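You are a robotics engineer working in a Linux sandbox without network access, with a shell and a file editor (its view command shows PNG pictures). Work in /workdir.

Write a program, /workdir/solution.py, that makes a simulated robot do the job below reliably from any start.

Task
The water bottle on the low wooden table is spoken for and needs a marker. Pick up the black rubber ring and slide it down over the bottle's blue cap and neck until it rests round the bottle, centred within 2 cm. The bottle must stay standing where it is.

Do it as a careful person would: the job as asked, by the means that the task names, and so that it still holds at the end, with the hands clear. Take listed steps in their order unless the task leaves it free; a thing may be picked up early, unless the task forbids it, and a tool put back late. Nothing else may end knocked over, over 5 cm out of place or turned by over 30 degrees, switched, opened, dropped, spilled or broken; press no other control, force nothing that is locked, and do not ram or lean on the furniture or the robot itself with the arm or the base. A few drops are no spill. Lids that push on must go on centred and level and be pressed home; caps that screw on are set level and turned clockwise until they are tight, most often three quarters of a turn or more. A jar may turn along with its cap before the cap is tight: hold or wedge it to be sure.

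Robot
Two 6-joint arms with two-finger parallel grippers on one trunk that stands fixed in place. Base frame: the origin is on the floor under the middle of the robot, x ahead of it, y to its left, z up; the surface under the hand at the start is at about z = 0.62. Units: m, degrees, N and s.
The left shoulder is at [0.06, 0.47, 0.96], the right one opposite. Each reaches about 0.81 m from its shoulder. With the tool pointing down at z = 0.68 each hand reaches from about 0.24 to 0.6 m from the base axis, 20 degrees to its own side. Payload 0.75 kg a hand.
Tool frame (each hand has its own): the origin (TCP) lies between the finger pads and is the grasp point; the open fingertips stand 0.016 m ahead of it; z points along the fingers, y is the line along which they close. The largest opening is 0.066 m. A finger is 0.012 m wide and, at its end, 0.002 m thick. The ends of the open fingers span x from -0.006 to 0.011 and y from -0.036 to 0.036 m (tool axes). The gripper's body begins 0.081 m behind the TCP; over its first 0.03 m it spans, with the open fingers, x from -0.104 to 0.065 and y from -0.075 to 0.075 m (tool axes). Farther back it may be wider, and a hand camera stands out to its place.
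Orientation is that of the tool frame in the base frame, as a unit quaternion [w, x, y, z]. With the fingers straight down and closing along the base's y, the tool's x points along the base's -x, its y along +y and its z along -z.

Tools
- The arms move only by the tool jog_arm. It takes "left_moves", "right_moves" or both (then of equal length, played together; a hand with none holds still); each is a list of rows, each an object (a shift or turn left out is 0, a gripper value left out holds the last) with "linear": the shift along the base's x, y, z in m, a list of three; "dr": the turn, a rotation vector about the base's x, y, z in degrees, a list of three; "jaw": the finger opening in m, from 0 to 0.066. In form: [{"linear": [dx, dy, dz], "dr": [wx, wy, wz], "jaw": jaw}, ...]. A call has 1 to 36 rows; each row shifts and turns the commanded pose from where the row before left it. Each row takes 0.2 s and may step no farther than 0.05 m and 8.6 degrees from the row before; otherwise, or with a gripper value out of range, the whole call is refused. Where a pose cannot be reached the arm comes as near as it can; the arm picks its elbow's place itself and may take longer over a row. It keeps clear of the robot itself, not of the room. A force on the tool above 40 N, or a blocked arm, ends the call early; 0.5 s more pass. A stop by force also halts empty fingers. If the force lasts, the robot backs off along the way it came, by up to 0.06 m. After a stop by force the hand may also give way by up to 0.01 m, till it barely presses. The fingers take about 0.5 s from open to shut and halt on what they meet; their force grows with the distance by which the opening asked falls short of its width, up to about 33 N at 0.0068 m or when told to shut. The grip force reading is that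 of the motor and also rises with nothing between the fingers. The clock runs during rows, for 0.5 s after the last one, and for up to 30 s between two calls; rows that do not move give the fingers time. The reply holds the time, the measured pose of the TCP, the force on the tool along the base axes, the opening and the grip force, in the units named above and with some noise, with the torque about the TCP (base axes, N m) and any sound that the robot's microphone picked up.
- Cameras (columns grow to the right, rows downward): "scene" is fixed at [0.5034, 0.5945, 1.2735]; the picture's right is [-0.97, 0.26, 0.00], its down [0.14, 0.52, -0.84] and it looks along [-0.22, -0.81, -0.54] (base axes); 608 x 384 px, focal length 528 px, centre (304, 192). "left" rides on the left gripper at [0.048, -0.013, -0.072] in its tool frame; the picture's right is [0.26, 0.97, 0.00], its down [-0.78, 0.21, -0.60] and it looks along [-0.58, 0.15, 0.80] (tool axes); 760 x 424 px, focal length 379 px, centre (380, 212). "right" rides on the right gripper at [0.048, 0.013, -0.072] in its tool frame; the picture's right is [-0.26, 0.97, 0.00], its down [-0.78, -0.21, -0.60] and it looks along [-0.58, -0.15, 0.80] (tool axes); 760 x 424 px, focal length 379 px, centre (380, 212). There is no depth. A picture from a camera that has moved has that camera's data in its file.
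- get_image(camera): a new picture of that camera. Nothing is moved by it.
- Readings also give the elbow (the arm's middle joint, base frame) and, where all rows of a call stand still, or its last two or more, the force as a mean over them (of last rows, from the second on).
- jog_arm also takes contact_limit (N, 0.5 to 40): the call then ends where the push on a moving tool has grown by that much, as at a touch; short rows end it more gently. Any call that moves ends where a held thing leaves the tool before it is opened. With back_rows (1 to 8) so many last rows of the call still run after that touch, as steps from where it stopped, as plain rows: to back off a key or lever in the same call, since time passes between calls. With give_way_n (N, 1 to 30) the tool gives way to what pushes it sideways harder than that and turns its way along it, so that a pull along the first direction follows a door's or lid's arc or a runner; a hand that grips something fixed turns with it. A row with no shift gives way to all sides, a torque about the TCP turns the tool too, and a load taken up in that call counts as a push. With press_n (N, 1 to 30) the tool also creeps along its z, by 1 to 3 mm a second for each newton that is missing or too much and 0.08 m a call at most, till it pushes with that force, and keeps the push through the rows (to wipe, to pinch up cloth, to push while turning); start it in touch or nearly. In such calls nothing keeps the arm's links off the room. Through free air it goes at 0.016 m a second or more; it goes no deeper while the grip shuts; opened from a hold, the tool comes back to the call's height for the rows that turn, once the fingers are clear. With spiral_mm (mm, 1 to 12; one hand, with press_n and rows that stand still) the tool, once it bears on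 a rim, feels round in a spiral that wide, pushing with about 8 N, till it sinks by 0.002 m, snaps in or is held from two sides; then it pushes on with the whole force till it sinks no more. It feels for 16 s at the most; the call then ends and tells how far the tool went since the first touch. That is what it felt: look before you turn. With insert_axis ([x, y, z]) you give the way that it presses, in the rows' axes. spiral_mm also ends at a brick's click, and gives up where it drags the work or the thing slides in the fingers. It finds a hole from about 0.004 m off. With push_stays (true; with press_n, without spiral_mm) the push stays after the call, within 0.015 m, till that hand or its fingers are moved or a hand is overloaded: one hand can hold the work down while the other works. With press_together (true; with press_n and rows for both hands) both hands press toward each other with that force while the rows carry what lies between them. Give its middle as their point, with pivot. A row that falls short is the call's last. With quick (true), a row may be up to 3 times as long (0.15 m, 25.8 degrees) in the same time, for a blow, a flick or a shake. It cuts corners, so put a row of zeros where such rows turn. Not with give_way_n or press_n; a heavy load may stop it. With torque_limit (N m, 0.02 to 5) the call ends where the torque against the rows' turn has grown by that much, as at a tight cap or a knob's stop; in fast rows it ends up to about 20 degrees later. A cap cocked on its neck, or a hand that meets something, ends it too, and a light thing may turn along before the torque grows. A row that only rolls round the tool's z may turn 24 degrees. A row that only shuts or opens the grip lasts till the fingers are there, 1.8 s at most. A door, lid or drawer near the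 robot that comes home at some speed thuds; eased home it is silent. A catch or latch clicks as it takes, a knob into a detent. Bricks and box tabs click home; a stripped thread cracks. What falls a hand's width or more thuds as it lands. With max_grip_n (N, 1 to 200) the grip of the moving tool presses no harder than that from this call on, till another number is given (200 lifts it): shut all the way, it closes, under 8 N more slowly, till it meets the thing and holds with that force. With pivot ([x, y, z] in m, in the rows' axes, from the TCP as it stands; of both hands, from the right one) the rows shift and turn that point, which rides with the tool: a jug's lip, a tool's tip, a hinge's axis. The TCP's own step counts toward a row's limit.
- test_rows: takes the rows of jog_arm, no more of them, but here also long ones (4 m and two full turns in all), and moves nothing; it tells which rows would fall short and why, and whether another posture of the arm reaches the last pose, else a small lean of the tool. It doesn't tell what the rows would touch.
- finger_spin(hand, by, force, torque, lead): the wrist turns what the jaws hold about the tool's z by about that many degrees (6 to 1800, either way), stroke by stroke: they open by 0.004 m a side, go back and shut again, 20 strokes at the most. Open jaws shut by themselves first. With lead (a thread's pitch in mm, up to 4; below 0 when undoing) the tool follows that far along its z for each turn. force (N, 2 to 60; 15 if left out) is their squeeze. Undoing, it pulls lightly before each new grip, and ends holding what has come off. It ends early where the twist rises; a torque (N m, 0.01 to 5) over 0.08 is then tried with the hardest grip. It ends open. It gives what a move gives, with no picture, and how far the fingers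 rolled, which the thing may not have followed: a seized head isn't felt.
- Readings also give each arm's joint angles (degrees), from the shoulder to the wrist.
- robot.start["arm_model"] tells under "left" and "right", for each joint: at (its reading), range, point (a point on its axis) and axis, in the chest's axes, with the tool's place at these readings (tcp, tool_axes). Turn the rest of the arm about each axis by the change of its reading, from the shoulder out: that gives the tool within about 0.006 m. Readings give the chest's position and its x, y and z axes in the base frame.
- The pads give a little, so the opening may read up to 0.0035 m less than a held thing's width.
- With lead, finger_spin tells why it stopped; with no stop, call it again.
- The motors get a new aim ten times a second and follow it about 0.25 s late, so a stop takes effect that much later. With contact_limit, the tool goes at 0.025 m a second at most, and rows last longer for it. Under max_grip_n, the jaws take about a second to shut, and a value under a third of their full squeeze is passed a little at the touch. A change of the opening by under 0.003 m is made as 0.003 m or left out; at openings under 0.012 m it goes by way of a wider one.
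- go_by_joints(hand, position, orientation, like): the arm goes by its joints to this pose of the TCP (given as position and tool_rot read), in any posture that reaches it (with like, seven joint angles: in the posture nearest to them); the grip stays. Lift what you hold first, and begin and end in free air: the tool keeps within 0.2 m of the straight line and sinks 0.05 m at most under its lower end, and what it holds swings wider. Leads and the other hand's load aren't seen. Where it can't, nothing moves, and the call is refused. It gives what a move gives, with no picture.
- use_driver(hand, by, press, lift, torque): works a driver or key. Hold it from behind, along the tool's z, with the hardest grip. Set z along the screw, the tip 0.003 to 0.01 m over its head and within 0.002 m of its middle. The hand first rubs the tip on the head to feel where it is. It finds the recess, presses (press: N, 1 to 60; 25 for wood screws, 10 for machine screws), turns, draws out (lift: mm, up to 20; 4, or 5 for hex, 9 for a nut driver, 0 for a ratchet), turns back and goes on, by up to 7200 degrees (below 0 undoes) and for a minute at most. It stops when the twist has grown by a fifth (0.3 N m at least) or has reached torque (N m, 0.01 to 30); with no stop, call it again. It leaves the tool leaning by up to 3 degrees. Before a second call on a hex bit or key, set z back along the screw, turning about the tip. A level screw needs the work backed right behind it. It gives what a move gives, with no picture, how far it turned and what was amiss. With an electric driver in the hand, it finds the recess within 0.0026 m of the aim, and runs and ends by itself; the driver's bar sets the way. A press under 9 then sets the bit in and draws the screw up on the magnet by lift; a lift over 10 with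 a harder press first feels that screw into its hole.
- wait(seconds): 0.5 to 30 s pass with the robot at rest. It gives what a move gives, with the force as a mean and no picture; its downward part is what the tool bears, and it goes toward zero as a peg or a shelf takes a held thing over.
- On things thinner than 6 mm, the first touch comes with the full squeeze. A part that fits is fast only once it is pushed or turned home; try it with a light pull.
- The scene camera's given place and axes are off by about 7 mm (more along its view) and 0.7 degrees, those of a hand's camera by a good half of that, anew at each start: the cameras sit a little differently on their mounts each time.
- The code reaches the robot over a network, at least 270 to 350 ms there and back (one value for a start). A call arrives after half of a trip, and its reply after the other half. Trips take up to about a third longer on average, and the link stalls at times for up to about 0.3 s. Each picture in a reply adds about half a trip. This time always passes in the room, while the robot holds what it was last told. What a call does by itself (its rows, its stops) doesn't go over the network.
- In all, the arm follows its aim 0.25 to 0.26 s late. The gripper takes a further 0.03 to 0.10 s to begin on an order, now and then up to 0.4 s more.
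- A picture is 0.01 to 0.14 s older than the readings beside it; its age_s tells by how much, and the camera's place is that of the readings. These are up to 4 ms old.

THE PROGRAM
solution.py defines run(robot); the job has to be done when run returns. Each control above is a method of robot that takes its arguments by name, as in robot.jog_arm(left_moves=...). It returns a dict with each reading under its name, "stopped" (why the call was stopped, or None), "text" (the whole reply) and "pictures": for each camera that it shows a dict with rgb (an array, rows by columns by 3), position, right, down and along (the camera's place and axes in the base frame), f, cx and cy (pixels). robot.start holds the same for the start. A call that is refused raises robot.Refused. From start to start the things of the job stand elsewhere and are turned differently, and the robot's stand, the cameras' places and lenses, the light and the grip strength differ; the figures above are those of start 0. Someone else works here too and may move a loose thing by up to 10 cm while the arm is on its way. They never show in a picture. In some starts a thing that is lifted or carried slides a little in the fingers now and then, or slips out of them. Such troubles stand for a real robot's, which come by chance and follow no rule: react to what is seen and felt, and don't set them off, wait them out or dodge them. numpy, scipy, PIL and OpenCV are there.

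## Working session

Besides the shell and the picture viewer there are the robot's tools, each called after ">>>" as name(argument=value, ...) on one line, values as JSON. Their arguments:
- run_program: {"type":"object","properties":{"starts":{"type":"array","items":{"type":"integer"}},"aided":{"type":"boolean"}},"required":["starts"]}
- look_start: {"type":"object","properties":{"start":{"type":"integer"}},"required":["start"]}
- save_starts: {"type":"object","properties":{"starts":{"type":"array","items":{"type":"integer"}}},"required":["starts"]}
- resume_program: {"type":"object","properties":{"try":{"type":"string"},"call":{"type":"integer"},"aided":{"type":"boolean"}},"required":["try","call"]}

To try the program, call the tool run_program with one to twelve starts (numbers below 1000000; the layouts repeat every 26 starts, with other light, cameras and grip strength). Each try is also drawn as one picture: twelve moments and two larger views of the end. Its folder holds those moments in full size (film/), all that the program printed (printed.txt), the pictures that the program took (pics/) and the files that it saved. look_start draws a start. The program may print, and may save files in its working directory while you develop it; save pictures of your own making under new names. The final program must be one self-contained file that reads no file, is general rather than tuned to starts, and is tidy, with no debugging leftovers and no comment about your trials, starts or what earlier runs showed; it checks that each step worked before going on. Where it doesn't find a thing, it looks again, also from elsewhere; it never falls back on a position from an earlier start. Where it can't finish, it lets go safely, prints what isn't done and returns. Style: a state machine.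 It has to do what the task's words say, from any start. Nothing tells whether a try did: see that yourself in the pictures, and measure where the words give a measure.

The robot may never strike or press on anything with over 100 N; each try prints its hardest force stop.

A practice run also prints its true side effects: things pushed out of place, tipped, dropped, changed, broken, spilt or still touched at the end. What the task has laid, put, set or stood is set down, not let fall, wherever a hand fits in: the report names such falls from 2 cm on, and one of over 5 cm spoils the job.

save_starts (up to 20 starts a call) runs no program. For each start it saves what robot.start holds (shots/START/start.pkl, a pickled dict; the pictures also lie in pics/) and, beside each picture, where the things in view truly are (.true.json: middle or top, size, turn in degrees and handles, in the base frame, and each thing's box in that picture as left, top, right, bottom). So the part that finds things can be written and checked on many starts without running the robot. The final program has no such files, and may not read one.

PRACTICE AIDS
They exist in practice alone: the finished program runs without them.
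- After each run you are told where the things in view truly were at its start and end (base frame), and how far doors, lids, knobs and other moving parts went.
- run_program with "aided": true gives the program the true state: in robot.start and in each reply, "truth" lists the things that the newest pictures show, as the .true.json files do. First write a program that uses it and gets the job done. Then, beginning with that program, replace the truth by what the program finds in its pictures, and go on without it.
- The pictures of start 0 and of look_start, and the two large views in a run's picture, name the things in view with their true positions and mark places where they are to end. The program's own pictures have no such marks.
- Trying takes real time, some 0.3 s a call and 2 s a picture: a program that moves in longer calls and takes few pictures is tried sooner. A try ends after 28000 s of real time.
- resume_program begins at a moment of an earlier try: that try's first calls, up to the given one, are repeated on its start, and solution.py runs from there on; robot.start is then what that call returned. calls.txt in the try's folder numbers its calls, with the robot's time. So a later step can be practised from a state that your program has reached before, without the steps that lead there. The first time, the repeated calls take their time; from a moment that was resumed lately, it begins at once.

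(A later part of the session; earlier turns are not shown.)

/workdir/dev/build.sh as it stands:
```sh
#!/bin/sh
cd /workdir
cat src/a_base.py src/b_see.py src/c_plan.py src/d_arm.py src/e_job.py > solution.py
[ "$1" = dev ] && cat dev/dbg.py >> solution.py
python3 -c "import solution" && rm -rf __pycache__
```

```bash
cd /workdir && cat dev/tplan.py; sh dev/build.sh; python3 dev/tplan.py | cut -c1-220
```

```text
import pickle,json,time
exec(open('src/a_base.py').read()); exec(open('src/b_see.py').read()); exec(open('src/c_plan.py').read())
np.set_printoptions(precision=3,suppress=True,linewidth=200)
for s in range(26):
    st=pickle.load(open(f'shots/{s}/start.pkl','rb'))
    th={t['name']:np.array(t['centre']) for t in json.load(open(f'shots/{s}/pics/000_scene.true.json'))['things']}
    r,b=th['rubber sealing ring'],th['water bottle']; b[2]=CAP_Z
    L={k:Linkage(st,k) for k in ('left','right')}
    spots=find_free_spots([View(st['pictures']['scene'])],r)
    t=time.time(); p=make_plan(L,r,b,spots); t=time.time()-t
    if p is None: print(s,None); continue
    l=L[p.side]; ax=attitude(p.pick.yaw,p.pick.tilt); hov=r+ax@HOVER
    m=pose_margins(l,np.array([r,hov]+[hov+f*(p.pick.top-hov) for f in (.25,.5,.75,1)]),ax,b)
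    print(f'{s:2d} {t:.1f}s cost {p.cost:.1f} {p.side:5s} pick c{p.pick.cost:.1f} swing {p.pick.yaw-l.bearing(r):.0f} tilt {p.pick.tilt} off {np.linalg.norm((p.pick.top-hov)[:2]):.2f} jm {m[0].min():.1f} clr',(m[1]*1000).round(),f'plate {m[2].min():.2f} put c{p.put.cost:.1f} swing {p.put.yaw-l.bearing(b if p.spot is None else p.spot):.0f}',p.spot,r[:2],b[:2])
    for c in ('left','right'):
        v=View(st['pictures'][c]); q=st[c+'_tool_rot']; R=Rotation.from_quat([*q[1:],q[0]]).as_matrix(); p=np.array(st[c+'_position'])
        f=locate_fingertips(v,p+R@TIP,R,st[c+'_opening']); print('      tips',(R.T@(v.base(f.centre)-p)-TIP)*1000,round(f.quality,2),end='')
    print()
 0 0.1s cost 2.6 left  pick c0.4 swing 0 tilt 15.0 off 0.00 jm 7.2 clr [ 59.  83.  89.  97. 114. 136.] plate 0.07 put c2.3 swing 0 None [0.362 0.   ] [0.513 0.015]
      tips [-5.605 -3.243  3.157] 1.0      tips [ 7.293 -3.311 -2.284] 1.0
 1 0.2s cost 5.3 left  pick c1.8 swing 0 tilt 22.5 off 0.00 jm 2.8 clr [ 89.  98. 110. 117. 138. 161.] plate 0.06 put c3.5 swing 0 None [ 0.355 -0.058] [0.524 0.057]
      tips [ 1.894 -0.185 -0.457] 1.0      tips [-1.963  2.43   5.254] 1.0
 2 0.1s cost 4.4 left  pick c2.6 swing 120 tilt -25.0 off 0.00 jm 5.7 clr [ 48.  63.  68.  76.  83. 107.] plate 0.11 put c1.8 swing -135 None [0.339 0.007] [ 0.361 -0.1  ]
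      tips [ 0.081 -1.539 -4.339] 1.0      tips [ 4.591  1.827 -1.329] 1.0
 3 0.5s cost 8.6 right pick c3.3 swing 75 tilt 22.5 off 0.00 jm 6.4 clr [321. 345. 349. 358. 365. 379.] plate 0.03 put c1.0 swing 30 [0.33  0.009 0.622] [ 0.256 -0.238] [0.446 0.127]
      tips [ 3.673 -6.614  0.577] 1.0      tips [ 5.392  3.233 -1.744] 1.0
 4 0.1s cost 2.6 left  pick c2.6 swing 15 tilt -17.5 off 0.00 jm 4.9 clr [31. 37. 42. 51. 59. 88.] plate 0.09 put c0.0 swing 0 None [0.312 0.096] [0.281 0.175]
      tips [ 4.665 -1.357 -1.735] 1.0      tips [-0.609 -3.068 -0.012] 1.0
 5 0.5s cost 5.2 right pick c0.0 swing 0 tilt 0.0 off 0.00 jm 13.6 clr [132. 151. 158. 171. 196. 229.] plate 0.12 put c0.1 swing -30 [ 0.309 -0.012  0.622] [ 0.381 -0.137] [0.462 0.117]
      tips [ 0.236 -0.602  0.591] 1.0      tips [-0.518 -2.364  6.766] 1.0
 6 0.1s cost 10.7 left  pick c10.7 swing 45 tilt -5.0 off 0.00 jm 2.7 clr [11.  9. 18. 24. 41. 75.] plate 0.20 put c0.0 swing 0 None [0.474 0.153] [0.397 0.176]
      tips [ 3.173  2.214 -2.987] 0.97      tips [0.078 2.359 7.805] 1.0
 7 0.1s cost 2.0 left  pick c0.9 swing 0 tilt 12.5 off 0.00 jm 3.3 clr [ 46.  61.  71.  79. 107. 148.] plate 0.13 put c1.1 swing 0 None [0.418 0.02 ] [0.319 0.191]
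      tips [-1.487  0.118 -0.619] 1.0      tips [6.79  4.998 1.613] 1.0
 8 0.6s cost 5.7 right pick c0.6 swing 30 tilt 17.5 off 0.00 jm 8.2 clr [231. 267. 275. 287. 307. 334.] plate 0.08 put c1.1 swing 0 [0.33  0.051 0.622] [ 0.347 -0.076] [0.273 0.249]
      tips [0.058 3.725 5.172] 1.0      tips [ 5.684  1.848 -1.146] 1.0
 9 0.1s cost 0.5 left  pick c0.1 swing 0 tilt 7.5 off 0.00 jm 4.8 clr [ 81.  66.  76.  88. 107. 140.] plate 0.07 put c0.4 swing 0 None [0.35  0.002] [0.4   0.184]
      tips [-0.585 -1.661  0.216] 0.99      tips [ 0.592  1.49  -0.982] 1.0
10 0.5s cost 5.5 right pick c0.2 swing 0 tilt 10.0 off 0.00 jm 10.1 clr [ 75. 103. 110. 130. 162. 181.] plate 0.17 put c0.2 swing 0 [0.351 0.009 0.622] [ 0.446 -0.115] [0.498 0.064]
      tips [ 4.191 -5.135 -2.438] 1.0      tips [ 8.447  3.305 -8.273] 1.0
11 0.1s cost 0.4 left  pick c0.2 swing 0 tilt 5.0 off 0.00 jm 4.1 clr [289. 294. 303. 310. 323. 338.] plate 0.07 put c0.2 swing 0 None [0.346 0.005] [0.42 0.41]
      tips [1.833 1.627 4.934] 1.0      tips [-3.905  3.802  1.146] 1.0
12 0.1s cost 1.3 left  pick c1.3 swing 30 tilt -5.0 off 0.00 jm 4.1 clr [36. 37. 44. 51. 72. 98.] plate 0.15 put c0.0 swing 0 None [0.4   0.089] [0.324 0.18 ]
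      tips [ 4.088 -0.125 -0.203] 1.0      tips [-4.611  1.002  9.131] 1.0
13 0.1s cost 0.0 right pick c0.0 swing 0 tilt 0.0 off 0.00 jm 6.9 clr [ 92.  96. 105. 116. 139. 163.] plate 0.19 put c0.0 swing 0 None [ 0.466 -0.159] [ 0.332 -0.001]
      tips [ 4.196  2.033 -1.782] 1.0      tips [ 4.118 -4.033  1.202] 1.0
14 0.1s cost 1.5 left  pick c0.5 swing -30 tilt 12.5 off 0.00 jm 4.5 clr [116. 100. 110. 119. 140. 168.] plate 0.05 put c1.1 swing 0 None [ 0.307 -0.035] [0.496 0.101]
      tips [ 3.11   0.056 -4.743] 0.99      tips [-1.18   0.192  4.445] 1.0
15 0.6s cost 6.7 right pick c1.4 swing 0 tilt 25.0 off 0.00 jm 3.8 clr [271. 297. 300. 309. 317. 332.] plate 0.16 put c1.2 swing 0 [0.351 0.051 0.622] [ 0.495 -0.051] [0.393 0.293]
      tips [ 5.291  2.077 -0.084] 0.86      tips [0.91  0.203 3.618] 1.0
16 0.5s cost 5.0 right pick c0.0 swing 0 tilt 5.0 off 0.00 jm 16.0 clr [150. 170. 177. 191. 215. 240.] plate 0.14 put c0.2 swing 30 [0.309 0.009 0.622] [ 0.408 -0.172] [0.457 0.088]
      tips [ 4.618 -0.035 -6.553] 0.99      tips [ 1.414 -2.945  1.07 ] 1.0
17 0.6s cost 5.2 right pick c2.8 swing -90 tilt -30.0 off 0.00 jm 6.5 clr [130. 141. 146. 154. 166. 182.] plate 0.20 put c2.3 swing 150 None [ 0.402 -0.145] [0.505 0.045]
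      tips [ 1.596 -1.263  2.319] 1.0      tips [ 3.336  4.097 -2.996] 1.0
18 0.1s cost 1.3 left  pick c0.6 swing 0 tilt 10.0 off 0.00 jm 3.5 clr [129. 130. 141. 148. 171. 195.] plate 0.10 put c0.7 swing 0 None [0.384 0.006] [0.557 0.182]
      tips [ 4.328  0.499 -3.561] 1.0      tips [ 4.21   1.39  -0.658] 0.99
19 0.1s cost 4.6 right pick c1.7 swing 0 tilt 20.0 off 0.00 jm 2.7 clr [ 62.  86.  93. 100. 117. 138.] plate 0.13 put c2.9 swing 0 None [ 0.439 -0.006] [0.343 0.124]
      tips [ 4.527 -3.241 -1.405] 0.92      tips [-0.371  2.732 -4.214] 1.0
20 0.1s cost 0.9 left  pick c0.8 swing -60 tilt 5.0 off 0.00 jm 8.8 clr [130. 114. 124. 133. 146. 173.] plate 0.04 put c0.2 swing 0 None [0.288 0.015] [0.499 0.095]
      tips [ 2.367 -2.709 -6.315] 1.0      tips [ 2.452 -2.963 -1.081] 1.0
21 0.1s cost 6.0 right pick c5.5 swing 120 tilt -25.0 off 0.00 jm 4.7 clr [30. 47. 50. 60. 67. 93.] plate 0.04 put c0.6 swing -75 None [ 0.387 -0.031] [ 0.448 -0.099]
      tips [-0.506 -0.239  6.725] 1.0      tips [-2.701 -1.583  4.865] 0.88
22 0.1s cost 4.0 left  pick c2.1 swing -120 tilt -17.5 off 0.00 jm 7.4 clr [45. 50. 57. 63. 74. 99.] plate 0.05 put c1.9 swing 135 None [0.38  0.047] [0.474 0.005]
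      tips [ 2.668 -1.823 -2.117] 0.99      tips [ 2.902  4.668 -0.668] 1.0
23 0.1s cost 0.0 left  pick c0.0 swing 0 tilt 0.0 off 0.00 jm 8.8 clr [148. 156. 166. 174. 186. 208.] plate 0.10 put c0.0 swing 0 None [0.365 0.075] [0.303 0.319]
      tips [ 4.201 -0.891 -1.5  ] 1.0      tips [-5.943 -7.555 11.081] 1.0
24 0.5s cost 4.8 right pick c0.0 swing 0 tilt 5.0 off 0.00 jm 11.6 clr [318. 339. 348. 356. 371. 392.] plate 0.09 put c0.2 swing 30 [0.309 0.009 0.622] [ 0.36  -0.075] [0.411 0.364]
      tips [ 4.815 -5.339 -3.886] 0.99      tips [ 0.414 -1.286 -3.767] 1.0
25 0.1s cost 5.9 right pick c2.3 swing 0 tilt 22.5 off 0.00 jm 2.2 clr [274. 275. 281. 290. 302. 322.] plate 0.20 put c3.6 swing 0 None [ 0.569 -0.138] [0.301 0.151]
      tips [ 2.916 -6.843 -4.206] 0.99      tips [2.353 3.175 5.463] 1.0
```

```bash
cd /workdir && grep -n "== lower" -A 60 runs/019_start11/printed.txt | cut -c1-190 | grep -v sag | head -50
```

```text
40:== lower #28 t=51.2  ring[0.403, 0.408, 0.916] t1 bot[0.42, 0.41] t0
42-   mv #29 l n5 to [421.06 408.91 883.81] err [-0.48 -0.35  0.31] dq [ 0.03 -0.09  0.04 -0.24  0.06  0.24] lead [-0.06  0.68 -1.06  0.74  0.21 -0.8 ] F [-12.7, 1.6, 1.4] m39.0
43-   ring #30 [  3.25 -18.21 102.5 ] base [418.84 411.41 879.6 ] n [0.19 0.21] sh 0.094 q 0.91  ring[0.419, 0.409, 0.886] t1 bot[0.42, 0.41] t0
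44-   CAP #30 [  5.68 -46.44 131.66] base [420.28 412.01 838.98] n [ 0.4  -0.25] sh 0.247 q 0.55  ring[0.419, 0.409, 0.886] t1 bot[0.42, 0.41] t0
46-   mv #31 l n3 to [423.51 409.9  868.63] err [0.57 0.64 0.37] dq [ 0.05  0.   -0.08  0.17  0.02 -0.14] lead [-0.36  0.65 -0.12  0.49  0.21 -0.58] F [2.6, -0.4, 7.7] m36.5
47-   ring #32 [  3.25 -18.18 102.42] base [421.1  412.24 864.74] n [-0.08 -0.1 ] sh 0.094 q 0.85  ring[0.421, 0.41, 0.871] t1 bot[0.42, 0.41] t0
48-   CAP #32 [  4.12 -37.28 120.16] base [420.84 412.   838.65] n [0.32 0.28] sh 0.252 q 0.56  ring[0.421, 0.41, 0.871] t1 bot[0.42, 0.41] t0
50-   mv #33 l n1 to [424.57 410.28 859.11] err [1.07 0.38 0.3 ] dq [ 0.01  0.06 -0.13  0.2  -0.05 -0.2 ] lead [-0.35  0.6  -0.92  0.3   0.26 -0.38] F [-13.4, 4.5, 1.2] m36.5
51-   ring #34 [  3.26 -18.15 102.47] base [422.2  412.65 855.3 ] n [ 0.84 -0.73] sh 0.094 q 0.80  ring[0.422, 0.41, 0.861] t2 bot[0.42, 0.41] t0
52-   cap #34 [  3.63 -30.71 113.12] base [421.05 412.44 838.87] n [0. 0.] sh 0.255 q 0.52  ring[0.422, 0.41, 0.861] t2 bot[0.42, 0.41] t0
54-   mv #35 l n1 to [423.33 410.12 853.32] err [-0.11  0.06  0.1 ] dq [ 0.   -0.04  0.03  0.01 -0.    0.  ] lead [-0.34  0.65 -0.98  0.28  0.26 -0.38] F [-13.7, 2.6, 1.0] m36.5
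55-   ring #36 [  3.28 -18.13 102.55] base [420.94 412.55 849.39] n [ 1.72 -0.91] sh 0.094 q 0.69  ring[0.421, 0.41, 0.855] t2 bot[0.42, 0.41] t0
56-   cap #36 [  3.64 -25.62 109.8 ] base [420.72 412.63 838.96] n [-0. -0.] sh 0.254 q 0.38  ring[0.421, 0.41, 0.855] t2 bot[0.42, 0.41] t0
57-   mv #37 l n2 to [422.51 409.33 851.42] err [-0.49 -1.    1.12] dq [-0.29 -0.17 -0.03  0.32  0.24 -0.34] lead [ 0.24 -1.34 -0.12 -0.13 -0.03  0.02] F [15.9, -4.1, -4.3] m33.7
58-   ring #38 [  3.28 -18.17 102.62] base [420.27 411.75 847.47] n [-0.   -0.19] sh 0.094 q 0.67  ring[0.42, 0.409, 0.854] t1 bot[0.42, 0.41] t0
59-   cap #38 [  4.2  -23.95 108.98] base [420.84 412.37 838.87] n [-0.  0.] sh 0.258 q 0.30  ring[0.42, 0.409, 0.854] t1 bot[0.42, 0.41] t0
60-   mv #39 l n1 to [423.13 410.25 850.71] err [-0.02  0.39  0.61] dq [ 0.26 -0.22  0.2  -0.51 -0.27  0.8 ] lead [-0.11  0.86 -1.18  0.38  0.24 -0.78] F [-13.4, 0.1, 1.1] m33.4
61-   ring #40 [  3.28 -18.17 102.62] base [421.42 412.25 846.65] n [-0.09  0.12] sh 0.094 q 0.69  ring[0.421, 0.41, 0.853] t1 bot[0.42, 0.41] t0
62-   cap #40 [  3.52 -23.95 107.71] base [421.14 412.12 838.95] n [-0.  0.] sh 0.257 q 0.33  ring[0.421, 0.41, 0.853] t1 bot[0.42, 0.41] t0
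63-== release #40 t=64.4  ring[0.421, 0.41, 0.853] t1 bot[0.42, 0.41] t0
64-   mv #41 l n1 to [423.75 409.82 848.52] err [ 0.86 -0.25  0.22] dq [ 0.06  0.07 -0.14 -0.19 -0.02  0.  ] lead [-0.13  0.73 -0.98  0.57  0.26 -0.78] F [-13.4, 1.6, 0.5] m33.4
65-   mv #42 l n1 to [423.73 410.02 847.41] err [ 0.76 -0.1   0.91] dq [ 0.   -0.11 -0.04  0.01 -0.09  0.  ] lead [-0.16  0.86 -0.98  0.56  0.35 -0.78] F [-8.0, -0.5, 4.4] m33.3
66-   jaw 0.05 0.0503 0.0  ring[0.422, 0.41, 0.848] t14 bot[0.42, 0.41] t0
67-== verify #43 t=70.5  ring[0.422, 0.41, 0.848] t14 bot[0.42, 0.41] t0
68-   mv #44 l n4 to [422.44 410.58 867.32] err [0.58 0.38 0.64] dq [ 0.    0.18 -0.42  0.16  0.57 -0.08] lead [-0.35 -1.57 -0.6   0.48 -0.   -0.78] F [0.2, 1.2, -9.9] m37.4
69-   ring #46 [  2.87 -31.77 120.15] base [423.59 412.1  841.46] n [12.86 -0.02] sh -0.000 q 0.83  ring[0.422, 0.41, 0.848] t14 bot[0.42, 0.41] t0
70-The ring rests on the cap's rim, 2 mm off the bottle's axis and 13 degrees off level. Its hole is narrower than the cap, so it has not gone down the neck.
71-== withdraw #46 t=74.3  ring[0.422, 0.41, 0.848] t14 bot[0.42, 0.41] t0
72-   mv #47 l n5 to [422.34 411.05 899.71] err [-0.2   0.4  -0.29] dq [-0.13 -0.16  0.3   0.43 -0.39 -0.53] lead [-0.22 -1.36 -1.02  0.19  0.56 -0.48] F [0.1, 0.9, -10.7] m43.2
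73-   mv #48 l n7 to [ 310.5   439.33 1003.57] err [ 0.3  -0.61  3.6 ] dq [-0.03 -0.55 -0.23 -0.13  0.02 -0.08] lead [-0.   -0.85 -0.7   0.1   0.43 -0.55] F [1.3, -1.3, -9.9] m39.1
74-end 48 79.4  ring[0.422, 0.41, 0.848] t14 bot[0.42, 0.41] t0
```

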